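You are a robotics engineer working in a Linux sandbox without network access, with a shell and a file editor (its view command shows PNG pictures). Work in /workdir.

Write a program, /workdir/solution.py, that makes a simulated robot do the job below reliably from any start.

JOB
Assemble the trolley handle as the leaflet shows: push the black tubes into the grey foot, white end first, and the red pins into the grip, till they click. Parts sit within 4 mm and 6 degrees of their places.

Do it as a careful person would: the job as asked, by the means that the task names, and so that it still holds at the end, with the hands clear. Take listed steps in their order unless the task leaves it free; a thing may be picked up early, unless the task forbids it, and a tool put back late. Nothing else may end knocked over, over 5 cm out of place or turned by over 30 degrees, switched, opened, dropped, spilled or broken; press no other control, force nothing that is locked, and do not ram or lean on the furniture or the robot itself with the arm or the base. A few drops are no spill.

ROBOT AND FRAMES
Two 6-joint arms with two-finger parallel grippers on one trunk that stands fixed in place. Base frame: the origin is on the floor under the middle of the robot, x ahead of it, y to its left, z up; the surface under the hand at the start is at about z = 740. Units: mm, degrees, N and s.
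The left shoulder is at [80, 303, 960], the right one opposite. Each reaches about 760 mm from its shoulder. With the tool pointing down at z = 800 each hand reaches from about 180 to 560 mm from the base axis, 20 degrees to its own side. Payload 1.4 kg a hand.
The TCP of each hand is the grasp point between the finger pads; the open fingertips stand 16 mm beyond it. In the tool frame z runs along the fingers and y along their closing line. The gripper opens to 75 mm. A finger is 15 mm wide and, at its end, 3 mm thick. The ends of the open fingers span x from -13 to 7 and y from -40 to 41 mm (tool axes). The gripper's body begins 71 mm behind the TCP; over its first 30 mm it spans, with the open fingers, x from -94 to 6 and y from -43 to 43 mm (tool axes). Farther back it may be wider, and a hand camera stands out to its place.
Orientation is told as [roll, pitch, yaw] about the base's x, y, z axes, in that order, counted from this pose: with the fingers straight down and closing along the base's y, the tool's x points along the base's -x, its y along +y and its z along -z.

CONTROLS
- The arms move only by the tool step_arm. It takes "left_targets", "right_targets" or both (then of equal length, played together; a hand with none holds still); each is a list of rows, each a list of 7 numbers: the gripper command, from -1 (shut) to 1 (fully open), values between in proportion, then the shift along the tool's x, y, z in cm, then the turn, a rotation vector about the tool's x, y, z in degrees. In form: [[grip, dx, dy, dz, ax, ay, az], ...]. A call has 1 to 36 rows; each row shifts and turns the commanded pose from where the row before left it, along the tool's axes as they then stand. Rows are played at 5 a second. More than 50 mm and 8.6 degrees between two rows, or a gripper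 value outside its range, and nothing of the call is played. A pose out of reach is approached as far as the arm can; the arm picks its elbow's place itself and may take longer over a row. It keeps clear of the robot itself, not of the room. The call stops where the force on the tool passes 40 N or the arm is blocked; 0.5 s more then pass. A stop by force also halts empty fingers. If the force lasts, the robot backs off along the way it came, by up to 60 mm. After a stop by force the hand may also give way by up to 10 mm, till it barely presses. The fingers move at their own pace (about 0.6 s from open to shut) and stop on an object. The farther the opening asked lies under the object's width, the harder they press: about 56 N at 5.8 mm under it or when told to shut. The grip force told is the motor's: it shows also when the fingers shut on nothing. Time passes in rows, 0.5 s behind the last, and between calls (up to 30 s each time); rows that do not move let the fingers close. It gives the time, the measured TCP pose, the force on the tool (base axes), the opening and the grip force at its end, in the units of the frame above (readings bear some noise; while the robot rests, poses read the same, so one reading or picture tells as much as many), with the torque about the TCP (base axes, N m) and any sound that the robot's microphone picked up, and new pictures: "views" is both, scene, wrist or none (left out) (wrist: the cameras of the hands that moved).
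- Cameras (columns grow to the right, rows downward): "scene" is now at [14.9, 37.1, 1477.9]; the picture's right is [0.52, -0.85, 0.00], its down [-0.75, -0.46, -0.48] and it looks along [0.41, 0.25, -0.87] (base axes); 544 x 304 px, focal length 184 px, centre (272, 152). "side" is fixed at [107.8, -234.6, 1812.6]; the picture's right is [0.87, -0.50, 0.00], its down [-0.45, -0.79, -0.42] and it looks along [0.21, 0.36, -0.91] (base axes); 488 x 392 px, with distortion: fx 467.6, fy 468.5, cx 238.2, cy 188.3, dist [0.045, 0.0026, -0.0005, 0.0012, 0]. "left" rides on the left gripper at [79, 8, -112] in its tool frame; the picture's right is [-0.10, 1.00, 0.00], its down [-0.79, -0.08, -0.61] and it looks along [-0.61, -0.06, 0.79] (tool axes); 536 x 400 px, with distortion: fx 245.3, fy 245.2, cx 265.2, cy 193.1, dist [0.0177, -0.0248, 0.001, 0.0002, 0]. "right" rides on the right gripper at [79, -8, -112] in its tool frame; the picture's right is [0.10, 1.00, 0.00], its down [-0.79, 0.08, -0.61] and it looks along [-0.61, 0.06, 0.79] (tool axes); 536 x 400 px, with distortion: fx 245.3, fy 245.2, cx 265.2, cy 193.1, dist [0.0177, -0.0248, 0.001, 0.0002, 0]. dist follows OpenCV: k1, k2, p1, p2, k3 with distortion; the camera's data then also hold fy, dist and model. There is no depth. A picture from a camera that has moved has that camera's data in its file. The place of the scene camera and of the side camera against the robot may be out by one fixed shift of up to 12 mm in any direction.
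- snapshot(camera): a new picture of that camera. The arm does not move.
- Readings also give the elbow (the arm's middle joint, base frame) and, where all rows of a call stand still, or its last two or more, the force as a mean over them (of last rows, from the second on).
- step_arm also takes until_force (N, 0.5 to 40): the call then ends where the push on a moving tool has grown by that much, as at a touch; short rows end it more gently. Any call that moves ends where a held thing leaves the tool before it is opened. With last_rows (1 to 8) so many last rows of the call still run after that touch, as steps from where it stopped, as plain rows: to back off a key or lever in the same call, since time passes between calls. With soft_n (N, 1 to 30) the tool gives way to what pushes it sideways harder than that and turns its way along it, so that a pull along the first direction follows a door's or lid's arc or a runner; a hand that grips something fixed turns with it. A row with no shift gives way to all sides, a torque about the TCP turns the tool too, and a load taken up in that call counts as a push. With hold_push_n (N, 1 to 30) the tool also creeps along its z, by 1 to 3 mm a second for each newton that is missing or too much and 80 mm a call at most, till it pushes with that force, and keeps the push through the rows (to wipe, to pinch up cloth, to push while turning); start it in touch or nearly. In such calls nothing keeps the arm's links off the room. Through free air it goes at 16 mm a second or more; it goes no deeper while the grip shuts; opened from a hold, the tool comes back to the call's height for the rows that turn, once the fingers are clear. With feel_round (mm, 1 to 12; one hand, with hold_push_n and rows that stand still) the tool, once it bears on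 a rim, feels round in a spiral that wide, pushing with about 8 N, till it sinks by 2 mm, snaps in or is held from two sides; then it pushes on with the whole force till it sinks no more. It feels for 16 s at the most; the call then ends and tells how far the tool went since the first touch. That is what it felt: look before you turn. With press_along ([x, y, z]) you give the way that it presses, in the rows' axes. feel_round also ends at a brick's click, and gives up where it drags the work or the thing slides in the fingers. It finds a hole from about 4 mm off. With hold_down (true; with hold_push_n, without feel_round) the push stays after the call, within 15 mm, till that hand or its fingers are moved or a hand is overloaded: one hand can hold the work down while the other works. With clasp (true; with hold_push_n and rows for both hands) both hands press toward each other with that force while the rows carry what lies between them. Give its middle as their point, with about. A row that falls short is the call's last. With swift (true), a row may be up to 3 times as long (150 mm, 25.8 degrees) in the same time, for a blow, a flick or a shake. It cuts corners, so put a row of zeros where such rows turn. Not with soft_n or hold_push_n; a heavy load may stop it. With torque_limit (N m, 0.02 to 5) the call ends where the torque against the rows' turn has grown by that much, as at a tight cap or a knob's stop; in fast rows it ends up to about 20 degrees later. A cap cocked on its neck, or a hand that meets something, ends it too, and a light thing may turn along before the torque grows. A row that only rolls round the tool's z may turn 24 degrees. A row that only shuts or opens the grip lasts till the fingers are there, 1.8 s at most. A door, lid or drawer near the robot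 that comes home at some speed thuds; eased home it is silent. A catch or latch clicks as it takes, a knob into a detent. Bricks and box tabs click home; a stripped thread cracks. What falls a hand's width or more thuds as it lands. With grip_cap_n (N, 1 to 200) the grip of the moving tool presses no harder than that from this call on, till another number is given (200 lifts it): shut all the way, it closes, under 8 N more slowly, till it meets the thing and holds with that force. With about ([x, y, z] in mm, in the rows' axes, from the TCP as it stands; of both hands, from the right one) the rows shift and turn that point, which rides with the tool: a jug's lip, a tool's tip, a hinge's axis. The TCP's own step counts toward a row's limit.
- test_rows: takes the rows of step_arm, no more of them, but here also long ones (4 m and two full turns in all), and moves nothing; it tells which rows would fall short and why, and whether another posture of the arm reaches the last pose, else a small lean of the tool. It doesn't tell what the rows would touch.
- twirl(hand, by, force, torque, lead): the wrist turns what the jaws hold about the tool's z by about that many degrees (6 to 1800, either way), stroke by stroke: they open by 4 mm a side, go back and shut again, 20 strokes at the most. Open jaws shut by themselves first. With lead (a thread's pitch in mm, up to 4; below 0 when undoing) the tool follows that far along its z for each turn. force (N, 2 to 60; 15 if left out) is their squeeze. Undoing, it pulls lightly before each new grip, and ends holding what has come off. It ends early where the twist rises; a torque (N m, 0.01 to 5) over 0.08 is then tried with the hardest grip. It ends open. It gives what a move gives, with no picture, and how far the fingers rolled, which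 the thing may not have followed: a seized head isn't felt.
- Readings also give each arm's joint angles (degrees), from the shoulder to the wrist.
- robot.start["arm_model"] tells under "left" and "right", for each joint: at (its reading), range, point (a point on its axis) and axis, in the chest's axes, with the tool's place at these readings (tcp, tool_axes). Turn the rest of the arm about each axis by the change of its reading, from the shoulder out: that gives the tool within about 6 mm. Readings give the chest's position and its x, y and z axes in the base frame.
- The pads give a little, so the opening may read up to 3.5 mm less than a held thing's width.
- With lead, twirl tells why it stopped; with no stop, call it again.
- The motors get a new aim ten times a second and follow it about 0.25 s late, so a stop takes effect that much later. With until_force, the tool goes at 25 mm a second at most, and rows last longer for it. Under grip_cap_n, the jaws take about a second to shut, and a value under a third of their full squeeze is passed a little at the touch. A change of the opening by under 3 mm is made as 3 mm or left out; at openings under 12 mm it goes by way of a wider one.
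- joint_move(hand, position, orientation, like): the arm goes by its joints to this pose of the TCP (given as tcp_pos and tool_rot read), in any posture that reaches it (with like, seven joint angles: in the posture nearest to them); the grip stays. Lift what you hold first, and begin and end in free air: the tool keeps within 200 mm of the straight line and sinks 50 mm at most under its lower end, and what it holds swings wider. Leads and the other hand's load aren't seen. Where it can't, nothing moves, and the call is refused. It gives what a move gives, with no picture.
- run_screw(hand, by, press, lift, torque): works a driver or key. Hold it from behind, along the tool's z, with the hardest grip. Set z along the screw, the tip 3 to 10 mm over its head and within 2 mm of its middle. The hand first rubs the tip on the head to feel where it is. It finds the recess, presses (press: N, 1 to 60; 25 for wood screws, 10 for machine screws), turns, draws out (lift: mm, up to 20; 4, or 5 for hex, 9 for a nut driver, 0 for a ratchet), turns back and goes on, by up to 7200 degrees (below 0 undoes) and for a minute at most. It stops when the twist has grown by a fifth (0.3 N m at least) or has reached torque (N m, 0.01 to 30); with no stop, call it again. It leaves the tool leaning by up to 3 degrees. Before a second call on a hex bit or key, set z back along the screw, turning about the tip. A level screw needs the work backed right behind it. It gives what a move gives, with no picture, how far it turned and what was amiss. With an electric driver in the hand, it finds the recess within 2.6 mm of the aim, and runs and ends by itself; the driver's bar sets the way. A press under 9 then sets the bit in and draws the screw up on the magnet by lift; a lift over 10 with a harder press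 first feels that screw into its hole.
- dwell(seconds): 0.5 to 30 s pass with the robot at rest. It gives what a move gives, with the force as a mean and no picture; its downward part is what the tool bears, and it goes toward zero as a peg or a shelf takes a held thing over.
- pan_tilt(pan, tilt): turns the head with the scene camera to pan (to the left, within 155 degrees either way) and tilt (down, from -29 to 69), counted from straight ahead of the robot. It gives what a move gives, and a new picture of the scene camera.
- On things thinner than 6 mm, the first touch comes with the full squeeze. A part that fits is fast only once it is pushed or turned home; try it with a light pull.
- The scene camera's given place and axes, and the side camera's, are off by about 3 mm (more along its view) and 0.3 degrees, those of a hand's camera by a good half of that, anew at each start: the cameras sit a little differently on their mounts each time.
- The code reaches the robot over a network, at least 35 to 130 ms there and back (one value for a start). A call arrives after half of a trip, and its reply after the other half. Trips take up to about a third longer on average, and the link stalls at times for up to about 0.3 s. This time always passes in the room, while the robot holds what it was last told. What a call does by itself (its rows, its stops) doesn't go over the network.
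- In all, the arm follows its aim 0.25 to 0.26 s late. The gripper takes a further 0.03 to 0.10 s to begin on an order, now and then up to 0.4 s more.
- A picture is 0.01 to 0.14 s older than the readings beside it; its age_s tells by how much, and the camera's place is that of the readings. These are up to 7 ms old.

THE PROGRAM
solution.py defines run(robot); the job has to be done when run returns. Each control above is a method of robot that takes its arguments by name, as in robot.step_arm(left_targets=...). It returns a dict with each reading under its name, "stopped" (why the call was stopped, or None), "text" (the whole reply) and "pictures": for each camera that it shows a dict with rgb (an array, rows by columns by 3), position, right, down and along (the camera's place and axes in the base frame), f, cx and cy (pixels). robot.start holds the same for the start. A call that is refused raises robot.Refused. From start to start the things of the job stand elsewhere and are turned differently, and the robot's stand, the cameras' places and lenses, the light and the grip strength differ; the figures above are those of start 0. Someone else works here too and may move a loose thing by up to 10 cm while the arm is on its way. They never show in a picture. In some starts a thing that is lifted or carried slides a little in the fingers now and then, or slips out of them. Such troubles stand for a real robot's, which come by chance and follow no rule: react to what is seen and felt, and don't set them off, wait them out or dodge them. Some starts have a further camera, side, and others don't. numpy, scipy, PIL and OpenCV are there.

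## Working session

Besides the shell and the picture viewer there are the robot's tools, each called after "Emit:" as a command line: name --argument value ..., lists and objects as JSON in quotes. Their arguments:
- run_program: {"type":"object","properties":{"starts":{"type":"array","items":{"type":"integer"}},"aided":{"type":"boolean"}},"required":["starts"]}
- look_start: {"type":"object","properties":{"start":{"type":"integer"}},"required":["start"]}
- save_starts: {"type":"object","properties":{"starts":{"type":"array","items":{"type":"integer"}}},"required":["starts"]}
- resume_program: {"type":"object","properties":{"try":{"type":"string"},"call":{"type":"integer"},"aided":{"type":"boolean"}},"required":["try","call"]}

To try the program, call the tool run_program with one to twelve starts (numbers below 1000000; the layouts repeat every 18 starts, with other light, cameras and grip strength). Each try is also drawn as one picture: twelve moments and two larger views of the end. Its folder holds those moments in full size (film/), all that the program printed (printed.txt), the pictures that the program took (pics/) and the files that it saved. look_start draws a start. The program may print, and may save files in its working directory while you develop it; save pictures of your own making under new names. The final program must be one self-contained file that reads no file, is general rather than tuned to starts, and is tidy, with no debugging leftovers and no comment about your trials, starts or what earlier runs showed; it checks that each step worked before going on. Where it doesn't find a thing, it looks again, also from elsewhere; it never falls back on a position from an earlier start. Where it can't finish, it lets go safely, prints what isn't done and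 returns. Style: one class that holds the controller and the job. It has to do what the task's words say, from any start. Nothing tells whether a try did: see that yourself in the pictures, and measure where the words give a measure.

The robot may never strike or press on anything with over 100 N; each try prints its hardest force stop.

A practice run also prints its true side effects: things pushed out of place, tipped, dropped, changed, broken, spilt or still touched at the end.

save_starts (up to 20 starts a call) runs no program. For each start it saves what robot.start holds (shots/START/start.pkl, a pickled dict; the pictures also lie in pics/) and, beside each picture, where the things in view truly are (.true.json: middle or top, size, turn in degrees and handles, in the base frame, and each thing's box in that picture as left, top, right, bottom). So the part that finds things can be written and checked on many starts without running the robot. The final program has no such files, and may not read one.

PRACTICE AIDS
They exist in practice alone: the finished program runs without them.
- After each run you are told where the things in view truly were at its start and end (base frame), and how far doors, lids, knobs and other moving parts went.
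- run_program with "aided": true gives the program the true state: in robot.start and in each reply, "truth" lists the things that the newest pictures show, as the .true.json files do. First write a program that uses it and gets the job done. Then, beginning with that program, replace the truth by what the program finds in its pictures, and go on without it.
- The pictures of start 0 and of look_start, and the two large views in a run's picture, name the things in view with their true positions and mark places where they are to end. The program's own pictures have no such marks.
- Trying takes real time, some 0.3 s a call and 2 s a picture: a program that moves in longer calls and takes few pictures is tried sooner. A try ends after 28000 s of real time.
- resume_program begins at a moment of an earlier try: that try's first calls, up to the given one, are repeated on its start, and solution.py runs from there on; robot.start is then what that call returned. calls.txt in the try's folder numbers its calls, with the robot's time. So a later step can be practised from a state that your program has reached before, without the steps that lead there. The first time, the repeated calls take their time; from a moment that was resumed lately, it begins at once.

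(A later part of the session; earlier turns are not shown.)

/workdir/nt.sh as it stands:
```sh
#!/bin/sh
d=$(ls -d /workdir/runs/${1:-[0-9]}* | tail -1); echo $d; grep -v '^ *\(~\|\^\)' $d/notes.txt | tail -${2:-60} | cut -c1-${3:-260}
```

```bash
cd /workdir; cat src/h_job.py
```

```text
    # ---- where to build

    def lane(self, kind, x, site):
        """The ground that a part covers on its way to its seat, with room for the fingers."""
        (y, depth), (_, half, back, front) = SEATS[kind], np.abs(np.array(self.shapes[kind].boxes)).max(0)
        return apply(site, block((x - half - 22, x + half + 22), (y - depth - back - 45, y + front), (-13, 13)))

    def joining_holds(self, name, deep=False):
        """How the right hand holds a part to put it on: tubes from behind, with the camera looking along them."""
        kind = kind_of(name)
        if kind in ('bezel', 'grip'):
            return self.holds(name, [place for place in PLACES[kind] if abs(place[0]) < 20], (0, 15, -15), (0,))
        if kind == 'pin':
            return self.holds(name, PLACES[kind][:1], (48,), (0,)) + self.holds(name, PLACES[kind][:1], (-35,), (180,))
        ys = (-90, -70, -45) if kind == 'outer' else (-118,) if deep else (15, -15, 45, -45)
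        holds = self.holds(name, [(0, y, 90, PLACES[kind][0][3]) for y in ys], (20, 30, 10, 38) if deep and kind == 'inner' else (38, 30, 20, 10), (0,))
        for number, hold in enumerate(holds):
            hold.cost = 2 * (number // 4) + number % 4
        return holds

    def stations(self):
        """Where the hands have to go during the assembly: for each step the hand, and the poses that would do in the foot's frame."""
        steps = [('left', [pointing(x, 3, 7)]) for x in (-30, 30)]
        for kind, x in STEPS:
            name, (y, depth) = next(name for name in PARTS if kind_of(name) == kind), SEATS[kind]
            if kind == 'pin':
                G = self.joining_holds(name)[-1].G
                steps.append(('right', [shift(0, SEATS['grip'][0], 0) @ pin_seat(x, 35, spin) @ G for spin in range(0, 360, 15)]))
                continue
            for gap, deep in ((0, True), (depth + 25, False)):
                steps.append(('right', [shift(x, y - gap, 30) @ hold.G for hold in self.joining_holds(name, deep)[:3]]))
            if kind == 'outer':
                steps.append(('right', [shift(x, y, 15) @ G for G in self.pressing_holds(name)]))
        return [(hand, np.array(poses)) for hand, poses in steps]

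    def choose_site(self):
        """The place for the foot from which both hands reach all that is to come, with little to clear away."""
        sites = np.array([flat(x, y, TABLE + 13, yaw) for x in range(300, 561, 15) for y in range(-45, 391, 15) for yaw in range(-45, 46, 5)])
        stations = [(hand, poses, self.spare(hand, sites[:, None] @ poses)) for hand, poses in self.stations()]
        spare = np.min([spares.max(1) for _, _, spares in stations], 0)
        points = np.array([(x, y, 0, 1) for x in range(-95, 96, 19) for y in range(-515, 46, 14)]).T
        cells = cell_of(np.swapaxes(sites @ points, 1, 2))
        room = self.open_ground(PARTS)[cells].min(1)
        cost = np.maximum(25 - spare, 0) / 4 + np.maximum(35 - room, 0) / 8 + np.maximum(370 - sites[:, 0, 3], 0) / 25
        cost += np.maximum(10 - room, 0) + np.maximum(8 - spare, 0) + 100 * ((spare < 4) | (room < 2))
        for name in PARTS[1:]:
            cost += grown(footprint(self.frames[name].shape, self.pose(name), np.zeros_like(self.table)), 6)[cells].max(1)
        world = self.surroundings(None, PARTS)
        for margin, k in product((12, 2), np.argsort(cost)[:(cost < 100).sum()]):
            if all(any(self.room(hand, T, 40, world) > margin for T in sites[k] @ poses[spares[k] > 4]) for hand, poses, spares in stations):
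                return sites[k]
        raise Trouble('no room to build the handle')

    def make_room(self, area, but):
        """Move the loose parts that lie in an area out of the whole working zone."""
        body = faces_of([area])
        for name in PARTS[1:]:
            if self.loose(name) and name not in but and distance_to(body, apply(self.pose(name), self.frames[name].shape.skin)).min() < 0:
                T = self.pose(name)
                near = flat(T[0, 3], T[1, 3], 0, yaw_of(self.site) if kind_of(name) != 'pin' else -45)
                spots = self.spots(name, near, [area, apply(self.site, block((-110, 110), (-530, 60), (-13, 13)))])
                soon = self.joining_holds(name) if kind_of(name) in ('inner', 'grip', 'pin') else ()
                if not (soon and self.relocate(name, spots, soon) or self.relocate(name, spots)):
                    self.drag(name)
                    raise Trouble('cannot move the %s out of the way' % name)

    def place_foot(self):
        self.site = self.choose_site()
        self.make_room(apply(self.site, block((-110, 110), (-45, 60), (-13, 13))), [])
        if not self.relocate('foot', self.site[None]):
            self.drag('foot')
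            raise Trouble('cannot bring the foot to its place')

    def fetch(self, name, holds, staging):
        """Get a part into the right hand, by way of a place on the table where it cannot be taken as it lies."""
        keep_out = [apply(self.site, block((-85, 85), (-330, 20), (-13, 13)))] * (kind_of(name) == 'pin')
        for tries in range(5):
            if self.best_hold('right', holds, self.pose(name), self.surroundings(None, [name])):
                self.park('left')
                self.grasp('right', name, holds)
                self.lift('right', name)
                return
            keep_out += [apply(self.pose(name), block((-15, 15), (-15, 15), [0]))] * (tries > 1)
            spots = self.spots(name, staging, keep_out)
            if not (self.relocate(name, spots, holds) or self.relocate(name, spots) or self.drag(name)):
                break
        raise Trouble('cannot get the %s into the right hand' % name)

    # ---- pushing parts together

    def seat(self, name, x, gap=0.0):
        """Where a part is to end on the line at x, or a gap short of that."""
        if kind_of(name) == 'pin':
            return self.pose('grip') @ pin_seat(x, gap, self.frames[name].spin)
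        return self.pose('foot') @ shift(x, SEATS[kind_of(name)][0] - gap, 0)

    def nose(self, name):
        """The point, in a part's frame, that enters first."""
        return np.array([0, np.array(self.frames[name].shape.boxes)[:, 3].max(), 0])

    def offset(self, name, x):
        """Where a part's nose is against its seat: across, how far it has still to go, and up."""
        return (apply(inv(self.seat(name, x)) @ self.pose(name), self.nose(name)) - self.nose(name)) * (1, -1, 1)

    def brace(self, force):
        """The wrench with which the left hand holds the foot down."""
        anchor = self.frames['left'].anchor
        return wrench(anchor, anchor[:3, 3] + 3 * self.pose('foot')[:3, 1], (0, 0, -force))

    def steady(self, x):
        """Take hold of the foot with the left hand, near the line of the push, and press it level to the table."""
        if self.holder('foot') != 'left':
            holds = self.holds('foot', [(x * share, 2.85, 0, 34.3) for share in (0.46, 0.3, 0)], (0, 12, -12), (0,))
            self.grasp('left', 'foot', [NS(**{**vars(hold), 'cost': abs(hold.G[0, 3] - x) / 5 + hold.cost}) for hold in holds])
            T = self.pose('foot')
            anchor = self.frames['left'].anchor = self.tool_for('left', 'foot', flat(T[0, 3], T[1, 3], TABLE + 13, yaw_of(T)))
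            self.follow({'left': [anchor] * 7}, {'left': np.outer([0.2, 0.4, 0.6, 0.8, 1, 1, 1], self.brace(HOLD_DOWN))})
            self.loosen('foot', [0.3, 0.3, 1, 0.6, 0.6, 0.2])
            self.rest_on_table('foot')

    def watch(self, name):
        """Look at the work with the cameras of the hands that are on it."""
        if not self.gripped('right'):
            raise Trouble('the %s slipped out' % name)
        hands = HANDS[::-1]
        self.step({hand: [[self.grip[hand]] + [0.0] * 6] for hand in hands}, views='wrist')
        self.loosen('foot', [0.2, 0.2, 0.2, 0.1, 0.1, 0.1])
        self.rest_on_table('foot')
        for slack in (0.1 if kind_of(name) == 'pin' else 0.4, 3, 7):
            self.slacken(name, slack, slack)
            for hand in hands:
                self.study(hand, self.members('foot') + [name])
            if self.frames[name].missed < self.reply['clock'] or self.frames[name].seen == self.reply['clock']:
                break

    def aim(self, name, x, gap, aside):
        """Bring the part in the right hand in line with its seat, but for a small offset across and up."""
        for _ in range(4):
            self.watch(name)
            goal = self.seat(name, x, gap) @ shift(aside[0], 0, aside[1])
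            corners = self.nose(name) + block((-SOCKET, SOCKET) if x == 0 else [0], [0], [0])
            if np.linalg.norm((apply(inv(goal) @ self.pose(name), corners) - corners) * (1, 0.3, 1), axis=1).max() < 0.9:
                break
            T = self.tool_for('right', name, goal)
            self.move('right', T, 4)
            self.settle('right', T, apply(self.pose(name, 'right'), self.nose(name)), 0.8)

    def press(self, T, line, stroke, force, skew=(0, 0)):
        """Lead the right hand on from T along the y of a line, while its push rises and eases off again and the left hand bears against it."""
        point, way, push = line[:3, 3], line[:3, 1], line[:3, :3] @ (skew[0], 1, skew[1])
        rise = np.linspace(0, 1, int(np.clip(max(abs(stroke), force) / 3, 4, 22)) + 1)[1:]
        forces = force * np.r_[rise, 1, 1, 1, np.linspace(1, 0, 2 + int(force / 4))[1:]]
        ways = {'right': [shift(*way * stroke * min((k + 1) / len(rise), 1)) @ T for k in range(len(forces))]}
        pushes = {'right': [wrench(T, point, force * push) for T, force in zip(ways['right'], forces)]}
        if self.holder('foot') == 'left':
            anchor = self.frames['left'].anchor
            ways['left'] = [anchor] * len(forces)
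            pushes['left'] = [wrench(anchor, point, -0.6 * force * way) + self.brace(HOLD_DOWN + 0.4 * force) for force in forces]
        self.follow(ways, pushes)

    def shove(self, name, x, gap, force, aside=(0, 0)):
        """Lead the held part along its line to a gap from its seat. Gives how far it went."""
        start = self.offset(name, x)[1]
        line = self.seat(name, x, start) @ shift(aside[0], 0, aside[1])
        self.press(self.tool_for('right', name, line), line, start - gap, force)
        self.slacken(name, *((0.1, 0.5) if kind_of(name) == 'pin' else (0.3, 1.2)))
        return start - self.offset(name, x)[1]

    def engage(self, name, x):
        """Find the mouth with the part's nose and enter it.

        A tube is aimed high, since the soft wrist dips it at a touch; the bezel and the grip glide in on the table.
        """
        depth, high = SEATS[kind_of(name)][1], dict(outer=1.5, inner=0.8, pin=0).get(kind_of(name), 3)
        firm, least = (4, 5.5) if kind_of(name) == 'pin' else (0.8, 8.5)
        for across, up in ((0, 0), (0, 0), (0, 1.5), (1.5, 0), (-1.5, 0), (0, -1.5), (1.5, 1.5), (-1.5, 1.5), (1.5, -1.5), (-1.5, -1.5)):
            self.aim(name, x, depth + 4, (across, high + up * (x != 0)))
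            for way_in, force in ((3, 0), (8, 0.3), (14, firm)):
                height = up - 2 if x == 0 else (up + high) * (force == 0)
                self.shove(name, x, depth - way_in, force, (across, height))
                if self.offset(name, x)[1] > depth - way_in + 5.5:
                    break
            self.watch(name)
            offset = self.offset(name, x)
            if offset[1] < depth - least and np.abs(offset[::2]).max() < 3:
                self.frames[name].line, self.frames['right'].burden, self.snapped = x, None, False
                return
            self.shove(name, x, depth + 6, 0)
        raise Trouble('the %s does not find its way in' % name)

    def slide(self, name, x, goal):
        """Push an entered part on to about a gap from its seat, no harder than it takes."""
        force = 1.5
        while self.offset(name, x)[1] > goal + 5:
            if force > 17:
                raise Trouble('the %s sticks' % name)
            step = min(self.offset(name, x)[1] - goal, 45)
            if self.shove(name, x, self.offset(name, x)[1] - step, force) < step / 2:
                force += 3
                self.watch(name)

    def push_home(self, name, x):
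        """Press a part that has no latch till it goes no farther."""
        for force in (4, 7, 9, 11):
            if self.shove(name, x, min(self.offset(name, x)[1] - 2, 0), force) < 1 and force > 4:
                break

    def pressing_holds(self, name):
        """Where the shut fingertips go to press: into a black tube's open end, or onto a pin's head."""
        if kind_of(name) == 'pin':
            return [shift(0, -15.5, 0) @ turn('y', spin) @ turn('x', -90) @ turn('y', -tilt) @ shift(-5 * (tilt > 0), 0, -16)
                    for tilt in (0, 12, 22, 32) for spin in range(0, 360, 30)]
        return [pointing(0, -110, 0, 90 + swing, tilt) @ turn('z', roll) @ shift(0, 0, -16)
                for tilt in (55, 50, 45) for swing, roll in ((0, 90), (-12, 85), (-24, 80))]

    def snap_home(self, name, x):
        """Press a black tube or a pin from behind till it snaps in: harder each time, and against any drift of the fingertips."""
        thing, world = self.frames[name], self.surroundings('right', [name])
        ways = [(min(self.spare('right', self.pose(name) @ G), 20) - number / 10, G) for number, G in enumerate(self.pressing_holds(name))
                if self.room('right', self.seat(name, x) @ G, 0, world) > 4]
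        spare, G = max(ways, key=lambda way: way[0], default=(0, None))
        if spare < 2:
            self.make_room(apply(self.seat(name, x), block((-50, 130), (-260, -115), (-13, 13))), [])
            raise Trouble('no way to press the %s' % name)
        self.set_jaws('right', 0)
        self.travel('right', shift(0, 0, 12) @ self.pose(name) @ shift(0, -25, 0) @ G)
        skew = np.array([0, -0.07 * (kind_of(name) == 'outer')])
        for force in (18, 23, 27, 31) if kind_of(name) == 'outer' else (13, 18, 24, 30):
            for gap in (14, 11, 0):
                if self.look('right', self.members(name)).clock == thing.missed:
                    raise Trouble('the %s is not where it was' % name)
                T = self.pose(name) @ shift(0, -gap, 0) @ G
                self.move('right', T, 5)
                if gap:
                    self.settle('right', T, (0, 0, 16))
            line = shift(*apply(T, (0, 0, 16)) - self.seat(name, x)[:3, 3]) @ self.seat(name, x)
            try:
                self.press(T, line, max(self.offset(name, x)[1], 2), force, skew)
            finally:
                if self.snapped:
                    self.put(name, 'foot', inv(self.pose('foot')) @ self.seat(name, x), [0.2, 0.3, 0.2, 0.1, 0.1, 0.1])
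                    thing.home = True
            skew -= np.clip(apply(inv(line) @ self.pose('right'), (0, 0, 16))[::2] / 80, -0.08, 0.08)
            self.move('right', self.pose(name) @ shift(0, -16, 0) @ G, 5)
            if self.snapped:
                return self.move('right', shift(0, 0, 30) @ self.pose('right'))
            self.loosen(name, [0, 2, 0, 0, 0, 0])
        raise Trouble('the %s does not snap in' % name)

    def review(self, name):
        """Look from above how far an entered part is from its seat. One that is not on its line counts as loose again."""
        thing = self.frames[name]
        for yaw, doubt in ((45, 3), (0, 8), (80, 15)):
            self.loosen(name, [0, doubt, 0, 0, 0, 0])
            rear = apply(self.pose(name), (0, np.array(thing.shape.boxes)[:, 2].min() + 15, 0))
            view = self.peek('right', rear, yaw, 190, self.members(name))
            if view and thing.seen == view.clock:
                return self.offset(name, thing.line)[1]
        self.attach(name, None)
        thing.line, thing.home, thing.missed = None, False, self.reply['clock']
        raise Trouble('the %s is not on its line' % name)

    def reaching(self, name, x, start, end, deep=False):
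        """The holds with which the right hand can lead a part from one gap to another, at a cost where they barely can."""
        way = np.array([shift(0, 0, up) @ self.seat(name, x, gap) for gap, up in ((start, HOVER * (not deep)), (end, 0), (end, HOVER))])
        holds = self.joining_holds(name, deep)
        for hold in holds:
            hold.spare = self.spare('right', way @ hold.G)
            hold.cost += max(20 - hold.spare.min(), 0) / 2
        return [hold for hold in holds if hold.spare[:2].min() > 3]

    def enter(self, name, x):
        """Bring a tube, the bezel or the grip, and start it on its way."""
        kind, (y, depth) = kind_of(name), SEATS[kind_of(name)]
        self.make_room(self.lane(kind, x, self.pose('foot')), [name])
        self.fetch(name, self.reaching(name, x, depth + 20, depth - 30), self.seat(name, x, depth + 30))
        self.travel('right', self.tool_for('right', name, shift(0, 0, 25) @ self.seat(name, x, depth + (55 if kind == 'outer' else 20))))
        self.check_hold('right', name)
        self.steady(x)
        self.move('right', self.tool_for('right', name, shift(0, 0, 4) @ self.seat(name, x, depth + 15)))
        self.engage(name, x)
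        self.slide(name, x, self.frames['right'].hold.G[1, 3] + y - SEATS['bezel'][0] + 60 if kind == 'inner' else 2)

    def best_spin(self, name, x, G):
        """How a pin held at G is best turned about its axis on its way into a hole: a rating, negative if no turn will do, and the turn."""
        world, ways = self.surroundings(None, [name]), [(-1, 0)]
        for spin in range(0, 360, 10):
            tools = self.pose('grip') @ np.array([pin_seat(x, gap, spin) for gap in (8, 30, 55)]) @ G
            spare = self.spare('right', tools).min()
            if spare > 3:
                room = min(self.room('right', T, 13, world) for T in tools)
                ways.append((min(spare, 30) / 5 + min(room, 8) - 100 * (room < 2), spin))
        return max(ways)

    def enter_pin(self, name, x):
        """Stand a pin in its hole in the grip, deep enough to pass the silver tube's wall. The left camera watches its tip."""
        thing, T, holds = self.frames[name], self.pose(name), self.joining_holds(name)
        for hold in holds:
            hold.cost = 14 - self.best_spin(name, x, hold.G)[0]
        self.fetch(name, [hold for hold in holds if hold.cost < 14], flat(T[0, 3], T[1, 3], 0, -70))
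        rating, thing.spin = self.best_spin(name, x, self.pose('right', name))
        if rating < 0:
            raise Trouble('no way to stand the %s in its hole' % name)
        self.travel('right', self.tool_for('right', name, self.seat(name, x, 55)))
        self.check_hold('right', name)
        self.move('right', self.tool_for('right', name, self.seat(name, x, 32)), 6)
        self.set_jaws('left', 0)
        self.loosen(name, [0.3, 0.3, 0.3, 2, 0, 2], shift(0, -10, 0))
        for distance in (190, 230, 280):
            if self.peek('left', self.seat(name, x, 5)[:3, 3], -40, distance, self.members('foot') + [name], 40, 35):
                break
        self.engage(name, x)
        self.slide(name, x, 6)

    def join(self, name, x):
        """Put a part in its place and see that it is home."""
        thing, kind = self.frames[name], kind_of(name)
        latches, slack = kind in ('outer', 'pin'), dict(inner=4, bezel=3.3).get(kind, 2.5)
        if thing.line is None:
            (self.enter_pin if kind == 'pin' else self.enter)(name, x)
            if x != 0:
                self.release('right')
        elif self.review(name) < slack and (thing.home or not latches):
            return
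        if kind == 'pin':
            self.park('left')
            return self.snap_home(name, x)
        self.steady(x)
        if latches:
            self.snap_home(name, x)
        else:
            if self.holder(name) != 'right':
                self.grasp('right', name, self.reaching(name, x, 0, 0, True))
                self.slide(name, x, 8)
            self.push_home(name, x)
            self.release('right')
        self.release('left')
        if not latches and self.review(name) > slack:
            raise Trouble('the %s is not home' % name)
```

```bash
cd /workdir; cat src/e_see.py
```

```text
    # ---- seeing

    def robot_solids(self, own=None):
        """The robot and tall fixtures as (solids, pose, margin); the arm that carries the camera is not in its view."""
        solids = [(faces_of([BASE_PLATE] + [solid for solid in self.fixtures or [] if own and np.ptp(solid[:, 2]) > 200]), np.eye(4), 10.0)]
        for hand in HANDS:
            arm = self.frames[hand]
            solids.append((faces_of(finger_solids(arm.width) + PALM), self.pose(hand), 1.5 if hand == own else 3.0))
            if hand != own:
                solids.append((faces_of(arm_solids(hand, arm.true_q)), self.pose(hand + ' base') @ inv(arm_base(hand)), 5.0))
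        return solids

    def prepare(self, camera_name):
        view = make_view(self.reply['pictures'][camera_name])
        view.hand = camera_name if camera_name in HANDS else None
        view.robot, view.clock = self.robot_solids(view.hand), self.reply['clock']
        back = inv(self.camera(view))
        view.covered = np.zeros(view.rgb.shape[:2], np.uint8)
        for body, T, _ in view.robot:
            paint(view, body.solids, back @ T, view.covered)
        patch = prism(outline_of(cv2.findNonZero(self.table)), 0) if self.table.any() else block((280, 560), (-300, 200), [TABLE])
        read_colours(view, (paint(view, [patch], back) > 0) & (view.covered == 0))
        self.views[camera_name] = view
        return view

    def camera(self, view):
        return self.pose(view.hand + ' eye') if view.hand else view.pose

    def painted(self, view, names):
        canvas, back = view.covered.copy(), inv(self.camera(view))
        for name in names:
            paint(view, self.frames[name].shape.bulk.solids, back @ self.pose(name), canvas)
        return canvas

    def in_the_way(self, view, but=()):
        back = inv(self.camera(view))
        things = [(self.frames[name].shape.bulk, self.pose(name), 0.7) for name in self.known() if name not in but]
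        return [(body, back @ T, margin) for body, T, margin in view.robot + things]

    def align_camera(self, view, names):
        """Lay several things on the picture as one, where each alone could be taken for its neighbour."""
        eye, clouds = view.hand + ' eye', []
        anchor = min(names, key=lambda name: np.linalg.norm(self.pose(name, eye)[:3, 3]))
        T = self.pose(anchor, eye)
        for name in names:
            edges = visible_edges(view, self.frames[name].shape, self.pose(name, eye), self.in_the_way(view, [name]))
            if edges is not None:
                clouds.append((apply(self.pose(name, anchor), edges.point), edges.normal, edges.border, edges.length))
        if not clouds:
            return
        edges = NS(**dict(zip(('point', 'normal', 'border', 'length'), map(np.concatenate, zip(*clouds)))))
        across = np.einsum('nk,nkj->nj', edges.normal, pixel_rates(view, T, edges.point))
        spread = self.spread(anchor, eye) + 0.01 * np.eye(6)
        if edges.length.sum() > 150 and np.einsum('ni,ij,nj->n', across, spread, across).mean() > 9:
            twist = search_pose(view, self.shapes['foot'], T, edges, 1.5 * spread)
            information = across.T @ (across * edges.length[:, None]) / edges.length.sum() / 3
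            self.fuse(self.rates(anchor, eye), information, information @ twist)

    def fit(self, view, name, T=None, doubt=np.zeros(6)):
        eye = view.hand + ' eye'
        spread = 2 * self.spread(name, eye) + np.diag(np.square([0.1, 0.1, 0.1, 0.03, 0.03, 0.03]) + np.square(doubt))
        clutter = grown(self.painted(view, [other for other in self.known() if other != name]), 2)
        return fit_pose(view, self.frames[name].shape, self.pose(name, eye) if T is None else T, spread, self.in_the_way(view, [name]), clutter)

    def measure(self, view, name):
        """Fit one thing to a hand's picture and take the result in. Tells whether it agreed, or None where too little shows."""
        thing, fit = self.frames[name], self.fit(view, name)
        if fit is None or fit.seen < (25 if thing.shape.colour == 'red' else 70):
            return None
        if fit.agreement < 0.6 or self.loose(name) and (fit.agreement < 0.8 or fit.ends < 0.25):
            thing.missed = view.clock
            return False
        floor = np.diag(np.square([0.2, 0.2, 0.2, 0.1, 0.2, 0.1]))
        soften = np.linalg.inv(4 * np.eye(6) + fit.information @ floor)
        self.fuse(self.rates(name, view.hand + ' eye'), soften @ fit.information, soften @ fit.pull)
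        thing.seen = view.clock
        if thing.parent is None:
            self.check_facing(view, name, fit)
        return True

    def check_facing(self, view, name, fit):
        """Weigh whether a nearly symmetric part lies as thought or turned end for end."""
        thing = self.frames[name]
        T = self.pose(name, view.hand + ' eye') if view.hand else inv(view.pose) @ self.pose(name)
        if kind_of(name) == 'outer':
            for end in (1, -1):
                pixels = project(view, apply(T, block([0], end * np.arange(96, 128.0), [8.5])))
                shown = lookup((view.covered == 0).astype(np.float32), pixels) > 0.9
                white = (shown & (lookup(view.light, pixels) > 0.12) & (lookup(view.warmth, pixels) > 0.5)).any()
                thing.facing += end * (1.5 if white else -0.8 * shown.all()) * (2 if view.hand else 1)
        elif not self.loose(name):
            thing.facing = 2 * self.pose(name)[:3, 1] @ self.site[:3, 1]
        elif kind_of(name) in ('foot', 'bezel') and fit and fit.length > 350 and thing.facing < 6:
            rival = self.fit(view, name, T @ turn('z', 180), [1, 2, 0, 0, 0, 0.5])
            thing.facing += (fit.support - rival.support) * fit.length / 30 if rival else 0
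        if thing.facing < -1:
            self.lay(name, self.pose(name) @ turn('z', 180), 6, 2)
            thing.facing = -thing.facing
        thing.facing = min(thing.facing, 6)

    def study(self, hand, first=()):
        """Take in all that the newest picture of a hand shows."""
        view = self.prepare(hand)
        eye = hand + ' eye'
        near = sorted((np.linalg.norm(self.pose(name, eye)[:3, 3]), name) for name in self.known())
        near = [name for distance, name in near if distance < 520 and name not in first]
        groups = {}
        for name in list(first) + near:
            if kind_of(name) != 'pin':
                groups.setdefault(None if self.loose(name) else self.root(name), []).append(name)
        for names in groups.values():
            if len(names) > 1:
                self.align_camera(view, names)
        for name in sorted(list(first) + near, key=lambda name: kind_of(name) == 'pin'):
            if self.measure(view, name) is False and self.frames[name].parent is None:
                self.refind(view, name)
        return view

    def usable(self, view, names):
        """The pixels in which the named things are to be sought: on the table, and not explained by anything else."""
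        back = inv(self.camera(view))
        off_table = paint(view, [prism(outline_of(cv2.findNonZero(self.table)), 0)], back) == 0
        others = [name for name in self.known() if self.root(name) not in names and self.frames[name].seen >= self.frames[name].missed]
        return grown(off_table | self.painted(view, others), 4 if view.hand else 1) == 0

    def refind(self, view, name):
        """Seek a thing anywhere in a hand's picture; keep its old pose unless the new one is borne out."""
        thing = self.frames[name]
        before = thing.T, self.P.copy(), thing.facing
        for score, T in find_shape(view, self.camera(view), thing.shape, self.usable(view, [name]))[:2]:
            if score < 0.5:
                break
            if thing.T is not None and len(thing.shape.boxes) == 1 and T[:3, 1] @ thing.T[:3, 1] < 0:
                T = T @ turn('z', 180)
            self.lay(name, T, 4, 10 if thing.shape.colour == 'red' else 2)
            thing.facing = 0.0
            if self.measure(view, name):
                return True
            thing.T, self.P, thing.facing = before[0], before[1].copy(), before[2]
        return False

    def note_mat(self, view):
        """Add what a picture shows of the mat to the known extent of the table."""
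        bare = (view.mat > 0.8) & (np.abs(view.warmth) < 0.3) & (view.covered == 0)
        bare = top_view(view, self.camera(view), cv2.erode(bare.astype(np.uint8), np.ones((3, 3))), 0) > 0.9
        if view.hand:
            bare &= np.linalg.norm(GRID - self.camera(view)[:2, 3], axis=2) < 350
        bare = cv2.morphologyEx(bare.astype(np.uint8), cv2.MORPH_OPEN, np.ones((7, 7)))
        _, labels, stats, _ = cv2.connectedComponentsWithStats(grown(self.mat | bare, 10))
        self.mat = (self.mat | bare) & (labels == 1 + stats[1:, cv2.CC_STAT_AREA].argmax())
        self.table = cv2.fillConvexPoly(np.zeros_like(self.mat), cv2.convexHull(cv2.findNonZero(self.mat)), 1)
        self.note_walls()

    def read_scene(self, names):
        """Set the named things where the head's picture shows them."""
        view = self.prepare('scene')
        self.note_mat(view)
        usable, found = self.usable(view, names), []
        for kind in {kind_of(name) for name in names}:
            least = 0.2 if kind == 'pin' else 0.52
            found += [(score, kind, T) for score, T in find_shape(view, view.pose, self.shapes[kind], usable) if score > least]
        taken, names = np.zeros_like(self.table), list(names)
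        for _, kind, T in sorted(found, key=lambda item: -item[0]):
            area = footprint(self.shapes[kind], T, np.zeros_like(taken))
            name = next((name for name in names if kind_of(name) == kind), None)
            if name and (area & taken).sum() < 0.2 * area.sum():
                names.remove(name)
                taken |= area
                self.lay(name, T, 6, 12 if kind == 'pin' else 2)
                self.frames[name].facing, self.frames[name].seen, self.frames[name].missed = 0.0, -1.0, -1.0
                self.check_facing(view, name, None)
        if self.fixtures is None:
            self.note_fixtures(view)

    def note_fixtures(self, view):
        """Whatever else stands on the table, as upright prisms round what it hides of the mat."""
        self.surveyed = top_view(view, view.pose, grown(view.covered, 3) == 0, 0) > 0.9
        strange = top_view(view, view.pose, (view.mat < 0.3) & (grown(self.painted(view, self.known()), 3) == 0), 0) > 0.9
        strange = cv2.morphologyEx(strange & cv2.erode(self.table, np.ones((5, 5))), cv2.MORPH_OPEN, np.ones((13, 13)))
        self.fixtures = [prism(outline_of(blob), 270 if cv2.contourArea(blob) * CELL ** 2 > 25000 else 70)
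                         for blob in cv2.findContours(strange, cv2.RETR_EXTERNAL, cv2.CHAIN_APPROX_SIMPLE)[0]]

    def note_walls(self):
        """The bench stands in a corner: walls rise behind its far and left edges, and furniture adjoins its right one."""
        middle, size, yaw = cv2.minAreaRect(outline_of(cv2.findNonZero(self.table)).astype(np.float32))
        yaw += 90 * (size[0] > size[1])
        bench = flat(*middle, TABLE, yaw + 180 * (turn('z', yaw)[:2, 0] @ middle < 0))
        depth, width = min(size) / 2, max(size) / 2
        self.walls = [apply(bench, block(*box)) for box in (((depth, depth + 200), (-1500, 1500), (0, 800)),
                                                            ((-1500, 1500), (width, width + 200), (0, 800)),
                                                            ((-depth, depth), (-width - 200, -width), (0, 100)))]
```

```bash
cd /workdir; ./nt.sh 039_start115 400 200 | head -120
```

```text
/workdir/runs/039_start115
[0 0s] survey
[0 0s] overview
[33 69s] search
[33 69s] overview
CK survey call 44 t 92.6
[44 93s] shift_part left foot
[46 100s] grasp left foot
[60 121s] release left
site [405. 315. 753.] -5.0
CK foot call 64 t 126.8
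[64 127s] join outer 1 -65.0
[72 132s] shift_part right grip
[72 132s] grasp right grip
[87 159s] release right
[91 165s] fetch outer 1
[92 165s] grasp right outer 1
[105 186s] grasp left foot
[119 207s] engage outer 1 -65.0
     true [ -63.3 -148.1   11. ] yaw -5.0 -5.0 z [753.0, 774.0] [740.0, 766.0] est [ -62.7 -148.4   10.4] sd [0.56, 0.35, 0.44, 0.18, 0.28, 0.21]
     true [ -66.2 -138.3    1. ] yaw -5.0 -5.0 z [745.0, 763.0] [740.0, 766.0] est [ -65.8 -139.     0.3] sd [0.46, 0.33, 0.43, 0.19, 0.27, 0.18]
     true [ -67.2 -138.4    2. ] yaw -5.0 -5.0 z [746.0, 765.0] [740.0, 766.0] est [ -66.6 -138.6    1.9] sd [0.42, 0.32, 0.41, 0.19, 0.25, 0.17]
     true [ -66.1 -139.3    1. ] yaw -5.0 -5.0 z [745.0, 763.0] [740.0, 766.0] est [ -66.1 -139.9    0.6] sd [0.41, 0.32, 0.41, 0.19, 0.25, 0.16]
shove 25 0 [140] off [ 0.3 25.1 -0. ] rot [-0.2 -0.   0.2] FR [-0.1, -1.7, 1.0] FL [-0.7, -0.6, 15.3] w 35.3 25.4
shove 20 0.3 [141] off [-0.7 20.  -2.1] rot [-0.5 -0.   0.2] FR [-1.1, -2.6, 0.0] FL [-0.8, -0.3, 15.2] w 35.3 25.4
shove 14 0.8 [142] off [-0.3 13.9 -1.3] rot [-0.3 -0.1  0.2] FR [-0.6, -0.2, 0.4] FL [0.4, 0.4, 14.5] w 35.3 25.4
     true [ -64.7 -121.1    0. ] yaw -5.0 -5.0 z [743.0, 762.0] [740.0, 766.0] est [ -64.4 -120.9   -1.1] sd [0.38, 0.66, 0.43, 0.23, 0.3, 0.17]
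[143 238s] slide outer 1 -65.0 2
shove 2 1.5 [144] off [-0.1  1.6 -1.6] rot [-0.3 -0.  -0. ] FR [0.9, 0.5, 1.3] FL [-1.1, 0.6, 13.3] w 35.3 25.4
[144 241s] release right
[147 246s] snap_home outer 1 -65.0
PRINT Trouble: no free way for the right hand
   at Trouble attempt:1929 > fit_next:1948 > join:1909 > snap_home:1805 > travel:1206
[196 247s] recover
[196 247s] release left
[199 262s] search
[199 262s] join outer 1 -65.0
review outer 1 1.5
     true [ -64.7 -109.1   -2. ] yaw -5.0 -5.0 z [740.0, 762.0] [740.0, 766.0] est [ -65.2 -108.7   -0.8] sd [0.69, 0.82, 0.66, 0.39, 0.26, 0.32]
[202 270s] grasp left foot
[215 291s] snap_home outer 1 -65.0
PRINT Trouble: no free way for the right hand
   at Trouble attempt:1929 > fit_next:1948 > join:1909 > snap_home:1805 > travel:1206
[257 292s] recover
[257 292s] release left
[260 305s] search
[260 305s] join outer 1 -65.0
review outer 1 1.2
     true [ -64.7 -109.1   -2. ] yaw -5.0 -5.0 z [740.0, 762.0] [740.0, 766.0] est [ -64.8 -108.4   -1.3] sd [0.3, 1.28, 0.46, 0.32, 0.23, 0.16]
[265 316s] grasp left foot
[278 336s] snap_home outer 1 -65.0
PRINT Trouble: no free way for the right hand
   at Trouble attempt:1929 > fit_next:1948 > join:1909 > snap_home:1805 > travel:1206
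[320 337s] recover
[320 337s] release left
[323 350s] search
[323 350s] join outer 1 -65.0
review outer 1 1.2
     true [ -65.8 -108.1   -2. ] yaw -5.0 -5.0 z [740.0, 762.0] [740.0, 766.0] est [ -64.8 -108.4   -1.3] sd [0.23, 1.27, 0.37, 0.28, 0.21, 0.12]
[328 361s] grasp left foot
[341 382s] snap_home outer 1 -65.0
PRINT Trouble: no free way for the right hand
   at Trouble attempt:1929 > fit_next:1948 > join:1909 > snap_home:1805 > travel:1206
[352 383s] recover
[352 383s] release left
[355 392s] search
[355 392s] join outer 1 -65.0
review outer 1 1.5
     true [ -65.7 -109.1   -2. ] yaw -5.0 -5.0 z [740.0, 762.0] [740.0, 766.0] est [ -64.8 -108.7   -1.3] sd [0.19, 1.27, 0.33, 0.25, 0.19, 0.11]
[360 402s] grasp left foot
[373 423s] snap_home outer 1 -65.0
PRINT Trouble: no free way for the right hand
   at Trouble attempt:1929 > fit_next:1948 > join:1909 > snap_home:1805 > travel:1206
[415 424s] recover
[415 424s] release left
[418 437s] search
[418 437s] join outer 1 -65.0
review outer 1 1.1
     true [ -65.7 -109.1   -2. ] yaw -5.0 -5.0 z [740.0, 762.0] [740.0, 766.0] est [ -64.7 -108.3   -1.3] sd [0.17, 1.27, 0.29, 0.23, 0.18, 0.1]
[423 448s] grasp left foot
[437 470s] snap_home outer 1 -65.0
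PRINT Trouble: no free way for the right hand
   at Trouble attempt:1929 > fit_next:1948 > join:1909 > snap_home:1805 > travel:1206
[448 471s] recover
[448 471s] release left
[451 480s] search
[451 480s] join outer 1 -65.0
review outer 1 2.0
     true [ -66.7 -109.2   -2. ] yaw -6.0 -5.0 z [740.0, 762.0] [740.0, 766.0] est [ -64.8 -109.2   -1.3] sd [0.15, 1.22, 0.27, 0.22, 0.17, 0.09]
[456 490s] grasp left foot
[464 502s] snap_home outer 1 -65.0
PRINT Trouble: no free way for the right hand
   at Trouble attempt:1929 > fit_next:1948 > join:1909 > snap_home:1805 > travel:1206
[475 503s] recover
[475 503s] release left
[478 512s] search
[478 512s] join outer 1 -65.0
review outer 1 2.2
     true [ -63.8 -110.3   -2. ] yaw -6.0 -6.0 z [740.0, 762.0] [740.0, 766.0] est [ -64.8 -109.4   -1.3] sd [0.14, 1.22, 0.25, 0.2, 0.16, 0.08]
[481 514s] grasp left foot
[489 526s] snap_home outer 1 -65.0
PRINT Trouble: no free way for the right hand
   at Trouble attempt:1929 > fit_next:1948 > join:1909 > snap_home:1805 > travel:1206
PRINT EXC Trouble('gave up') drive:2027 > body:2069 > must:2058
   at Trouble drive:2027 > body:2069 > must:2058
cpu 74
CK end call 500 t 527.0
```

```bash
cd /workdir; cat dev/harness.py dev/mock.py dev/plan_map.py; sed -n 1,80p dev/common.py
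```

```text
# ================= practice harness (not part of the final program)
import pickle, time, traceback, os, sys
np.set_printoptions(precision=1, suppress=True, linewidth=220)
KIND = {'handle foot': 'foot', 'guide bezel': 'bezel', 'hand grip': 'grip', 'outer tube': 'outer', 'inner tube': 'inner', 'lock pin': 'pin', 'pin block': 'block'}
class Spy:
    Refused = Exception
    def __init__(s, robot, n=0):
        s.robot, s.n, s.start, s.log = robot, n, robot.start, []
        s.Refused = getattr(robot, 'Refused', Exception)
        s.keep('start', {}, robot.start)
    def keep(s, name, kw, r):
        s.log.append((s.n, name, kw, {**r, 'pictures': {k: {a: b for a, b in p.items() if a != 'rgb'} for k, p in r.get('pictures', {}).items()}}))
    def __getattr__(s, name):
        def call(**kw):
            r = getattr(s.robot, name)(**kw); s.n += 1; s.keep(name, kw, r); return r
        return call
LOG = []
def note(*a):
    LOG.append(' '.join(str(x) for x in a))
def state_of(a):
    st = {k: v for k, v in vars(a).items() if k not in ('robot', 'views', 'shapes', 'frames', 'reply', 'finger_skin', 'arm_skin')}
    st['frames'] = {k: {x: y for x, y in vars(f).items() if x != 'shape'} for k, f in a.frames.items()}
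    return st
def restore(a, st):
    st = pickle.loads(pickle.dumps(st))
    for k, f in st.pop('frames').items(): vars(a.frames[k]).update(f)
    vars(a).update(st)
def checkpoint(a, tag):
    pickle.dump((a.robot.n, state_of(a)), open(f'ck_{tag}.pkl', 'wb')); note('CK', tag, 'call', a.robot.n, 't', a.reply['clock'])
def truth_of(a, name):
    T = a.pose(name); c = [t for t in a.reply.get('truth', []) if KIND.get(t['name']) == kind_of(name)]
    return min(c, key=lambda t: np.linalg.norm(np.array(t['centre']) - T[:3, 3])) if c else None
def tell(a, *names):
    out = ''
    for n in names:
        t = truth_of(a, n); T = a.pose(n)
        out += f" | {n} est {T[:3, 3]} y{yaw_of(T):.1f}" + (f" true {t['centre']} y{t['yaw']} t{t.get('tilt')} z{t['foot_top_z']}" if t else '')
    return out
def traced(cls, names):
    for n in names:
        def wrapit(f, n):
            def g(self, *args, **kw):
                note(f'[{self.robot.n} {self.reply["clock"]:.0f}s]', n, *[x for x in args if isinstance(x, (str, int, float))])
                return f(self, *args, **kw)
            return g
        if hasattr(cls, n): setattr(cls, n, wrapit(getattr(cls, n), n))
def drive(robot, body, ck=None):
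    n, st = pickle.load(open(ck, 'rb')) if ck else (0, None)
    spy = Spy(robot, n); t0 = time.process_time()
    if ck:
        first = dict(robot.start, pictures={})
        a = Assembler(NS(start=first)); a.robot = spy; restore(a, st); a.take(first)
    else:
        a = Assembler(spy)
    try:
        body(a)
    except Exception:
        tb = traceback.extract_tb(sys.exc_info()[2]); print('EXC', repr(sys.exc_info()[1]), ' > '.join(f'{f.name}:{f.lineno}' for f in tb if f.name != 'g'))
    note('cpu', round(time.process_time() - t0))
    checkpoint(a, 'end')
    pickle.dump(spy.log, open('log.pkl', 'wb')); open('notes.txt', 'w').write('\n'.join(LOG) + '\n')
def status(a, name, x, tag=''):
    r = a.reply; rel = to_twist(inv(a.seat(name, x)) @ a.pose(name)); extra = [l for l in r['text'].split('\n') if 'click' in l or 'sound' in l or 'heard' in l]
    note(tag, f'[{a.robot.n}]', 'off', a.offset(name, x), 'rot', rel[3:], 'FR', r['right_ft_force'], 'FL', r['left_ft_force'], 'w', r['left_gripper_width'], r['right_gripper_width'], *extra)
def truth_rel(a, name, x):
    f, t = truth_of(a, 'foot'), truth_of(a, name)
    if f and t:
        d = apply(inv(flat(*f['centre'], f['yaw'])), t['centre']); s = a.spread(name, 'foot')
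        note('     true', d, 'yaw', t['yaw'], f['yaw'], 'z', t['foot_top_z'], f['foot_top_z'], 'est', a.pose(name, 'foot')[:3, 3], 'sd', np.sqrt(np.diag(s)).round(2).tolist())
_print = print
def print(*a):
    note('PRINT', *a); _print(*a)
exec(open('/workdir/dev/common.py').read())
class Mock(Assembler):
    """kinematic stand-in: commands are reached at once, everything is seen."""
    def boot(s):
        s.robot=NS(n=0); s.tests=0
        for h in HANDS:
            if not hasattr(s.frames[h],'burden'): s.frames[h].burden=None
        return s
    def follow(s,ways,pushes=None):
        s.robot.n+=1
        for h,p in ways.items():
            arm=s.frames[h]; sp=s.spare(h,np.array(p)).min()
            if sp<-3: note('!! spare',h,sp.round(1))
            arm.q=arm.aim=s.joints_for(h,p[-1],np.zeros(6))[0]; arm.load=own_weight(h,joint_frames(h,arm.q)); arm.errors[12:]=0; s.pose_arm(h); s.command[h]=forward(h,arm.q)
            arm.width=(s.grip[h]+1)*37.5 if s.grip[h]>-1 else arm.width
    def settle(s,*a,**k): pass
    def set_jaws(s,h,w):
        s.grip[h]=w/37.5-1; s.frames[h].width=w if w>0 else getattr(s,'next_width',0)
    def best_hold(s,*a):
        h=super().best_hold(*a)
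        if h: s.next_width=h.width
        return h
    def look(s,h,first=()):
        s.robot.n+=1; s.reply['clock']+=1
        for n in s.known(): s.frames[n].seen=s.reply['clock']
        return NS(clock=s.reply['clock'])
    def allowed(s,h,poses):
        s.tests+=1; plate=faces_of([BASE_PLATE])
        for T in poses:
            F=joint_frames(h,s.true_joints(h,T))
            if distance_to(plate,apply(F[3],s.arm_skin[1][1])).min()<27 or distance_to(plate,apply(F[6],s.arm_skin[5][1])).min()<20 or s.spare(h,T)<-5: return False
        return True
def plan_map(a,extra=(),sc=0.7,out='/workdir/tmp/v.png'):
    W,H=int(1700*sc),int(1100*sc); im=np.full((H,W,3),255,np.uint8)
    def px(p): p=np.asarray(p); return np.c_[(850-p[:,1])*sc,(1050-p[:,0])*sc].astype(np.int32)
    def poly(p,c,t=-1):
        h=cv2.convexHull(px(p)); cv2.fillConvexPoly(im,h,c) if t<0 else cv2.polylines(im,[h],True,c,t)
    poly(outline_of(cv2.findNonZero(a.table)),(240,220,190))
    for w in a.walls: poly(w,(120,120,120),2)
    for f in a.fixtures: poly(f,(150,200,150))
    poly(BASE_PLATE,(0,0,0),1)
    for n in a.known():
        for s in a.frames[n].shape.bulk.solids: poly(apply(a.pose(n),s),(0,0,200) if 'pin' in n else (70,70,70))
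    for e in extra: poly(e,(0,140,255),1)
    for h in HANDS:
        c=tuple(px([arm_base(h)[:2,3]])[0].tolist()); cv2.circle(im,c,4,(255,0,0),-1); cv2.circle(im,c,int(600*sc),(255,150,150),1)
    cv2.imwrite(out,im)
import pickle,glob,time,sys,os
os.environ['OMP_NUM_THREADS']='1'
SRC=''.join(open(f).read() for f in sorted(glob.glob('/workdir/src/*.py')))+open('/workdir/dev/harness.py').read()
open('/workdir/tmp/SRC.py','w').write(SRC)
exec(compile(SRC,'/workdir/tmp/SRC.py','exec'))
def truth_parts(truth):
    out=[]
    for t in truth:
        k=KIND.get(t['name'])
        if k:
            T=flat(t['centre'][0],t['centre'][1],t['centre'][2],t['yaw']+dict(grip=90,block=90,pin=90).get(k,0))
            if k=='grip': T=T@shift(0,1.5,0)
            out.append((k,T))
    return out
def survey_log(s): return pickle.load(open(glob.glob(f'/workdir/runs/00[89]_start{s}/log.pkl')[0],'rb'))
def all_truth(L):
    d={}
    for l in L:
        for t in l.get('truth',[]): d[(t['name'],round(t['centre'][0]/8),round(t['centre'][1]/8))]=t
    return truth_parts(d.values())
def compare(a,tr,show=True):
    pairs=[]
    for n in a.known():
        T=a.pose(n); c=[TT for k,TT in tr if k==kind_of(n)]
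        if c: pairs.append((n,T,min(c,key=lambda TT:np.linalg.norm(TT[:2,3]-T[:2,3]))))
    good=[p for p in pairs if a.frames[p[0]].seen>=0] or pairs
    A=np.array([p[1][:2,3] for p in good]);B=np.array([p[2][:2,3] for p in good]); ca,cb=A.mean(0),B.mean(0)
    z=((B-cb)@[1,1j]*np.conj((A-ca)@[1,1j])).sum(); G=flat(*cb,0,np.degrees(np.angle(z)))@shift(*-ca,0)
    o=f'gauge {(cb-ca).round(0)} {np.degrees(np.angle(z)):.1f} |'
    for n,T,TT in pairs:
        e=to_twist(inv(TT)@G@T); yw=wrap(yaw_of(G@T)-yaw_of(TT),180 if kind_of(n) in('inner','block') else 360)
        o+=f" {n[:2]}{'' if a.frames[n].seen>=0 else '?'}{'!' if a.frames[n].missed>a.frames[n].seen else ''} {np.linalg.norm(e[:2]):.1f}/{yw:.0f}"
    return o+' missing '+str([n for n in THINGS if n not in a.known()])*(len(a.known())<10)
def overlay(a,view,scale=2,gamma=0.7,names=None):
    im=cv2.resize((255*(view.rgb[...,::-1]/255)**gamma).astype(np.uint8),None,fx=scale,fy=scale,interpolation=cv2.INTER_CUBIC)
    for n in names or a.known():
        sh=a.frames[n].shape; sh.outline=getattr(sh,'outline',sh.body)
        e=visible_edges(view,sh,inv(a.camera(view))@a.pose(n),a.in_the_way(view,[n]))
        if e is None: continue
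        ok=a.frames[n].seen==view.clock
        for u,b in zip(e.pixel,e.border): cv2.circle(im,tuple((((u+0.5)*scale-0.5)*8).astype(int)),5,((0,255,255) if b else (0,160,0)) if ok else (0,0,255),-1,cv2.LINE_AA,3)
    return im[::-1,::-1] if view.hand else im
def load(run,tag='end',cls=None):
    d=glob.glob(f'/workdir/runs/{run}*')[0] if not run.startswith('/') else run
    n,st=pickle.load(open(f'{d}/ck_{tag}.pkl','rb')); L=pickle.load(open(f'{d}/log.pkl','rb'))
    r=[l[3] for l in L if l[0]<=n and 'clock' in l[3]][-1]; r=dict(r,pictures={})
    a=(cls or Assembler)(NS(start=r)); restore(a,st); a.reply=r; a.log=L
    return a
class Done(BaseException): pass
class Replay:
    """plays back the logged replies of a run, with its pictures"""
    Refused=Exception
    def __init__(s,run,stop=10**9):
        from PIL import Image
        s.d=glob.glob(f'/workdir/runs/{run}')[0]; s.L=pickle.load(open(f'{s.d}/log.pkl','rb')); s.i=0; s.stop=stop; s.n=s.L[0][0]; s.files={}
        for cam in ('left','right','scene','side'):
            idx=[i for i,l in enumerate(s.L) if cam in l[3].get('pictures',{})]; fs=sorted(glob.glob(f'{s.d}/pics/*_{cam}.png'),key=lambda f:int(f.split('/')[-1].split('_')[0]))
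            for i,f in zip(idx[::-1],fs[::-1]): s.files[i,cam]=f
        s.start=s.get(0)
    def get(s,i):
        r=s.L[i][3]
        return {**r,'pictures':{c:{**p,'rgb':cv2.imread(s.files[i,c])[...,::-1].copy()} for c,p in r.get('pictures',{}).items() if (i,c) in s.files}}
    def __getattr__(s,name):
        def call(**kw):
            s.i+=1
            if s.i>=len(s.L) or s.L[s.i][0]>s.stop: raise Done()
            if s.L[s.i][1]!=name: print('replay diverged at',s.L[s.i][0],name,s.L[s.i][1]); raise Done()
            s.n=s.L[s.i][0]
            return s.get(s.i)
        return call
def replay(run,stop=10**9,hook=None):
    """run that try's own solution.py on its logged replies; hook(ns) may patch it first. Gives the namespace, with the controller as A"""
    R=Replay(run,stop); ns={}; src=open(f'{R.d}/solution.py').read(); exec(compile(src,f'{R.d}/solution.py','exec'),ns)
    init=ns['Assembler'].__init__
    def keep(a,robot): ns['A']=a; init(a,robot)
    ns['Assembler'].__init__=keep; ns['checkpoint']=lambda *a:None; ns['R']=R
    if hook: hook(ns)
    cwd=os.getcwd(); os.makedirs('/tmp/rp',exist_ok=True); os.chdir('/tmp/rp')
    try: ns['run'](R)
    except Done: pass
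```

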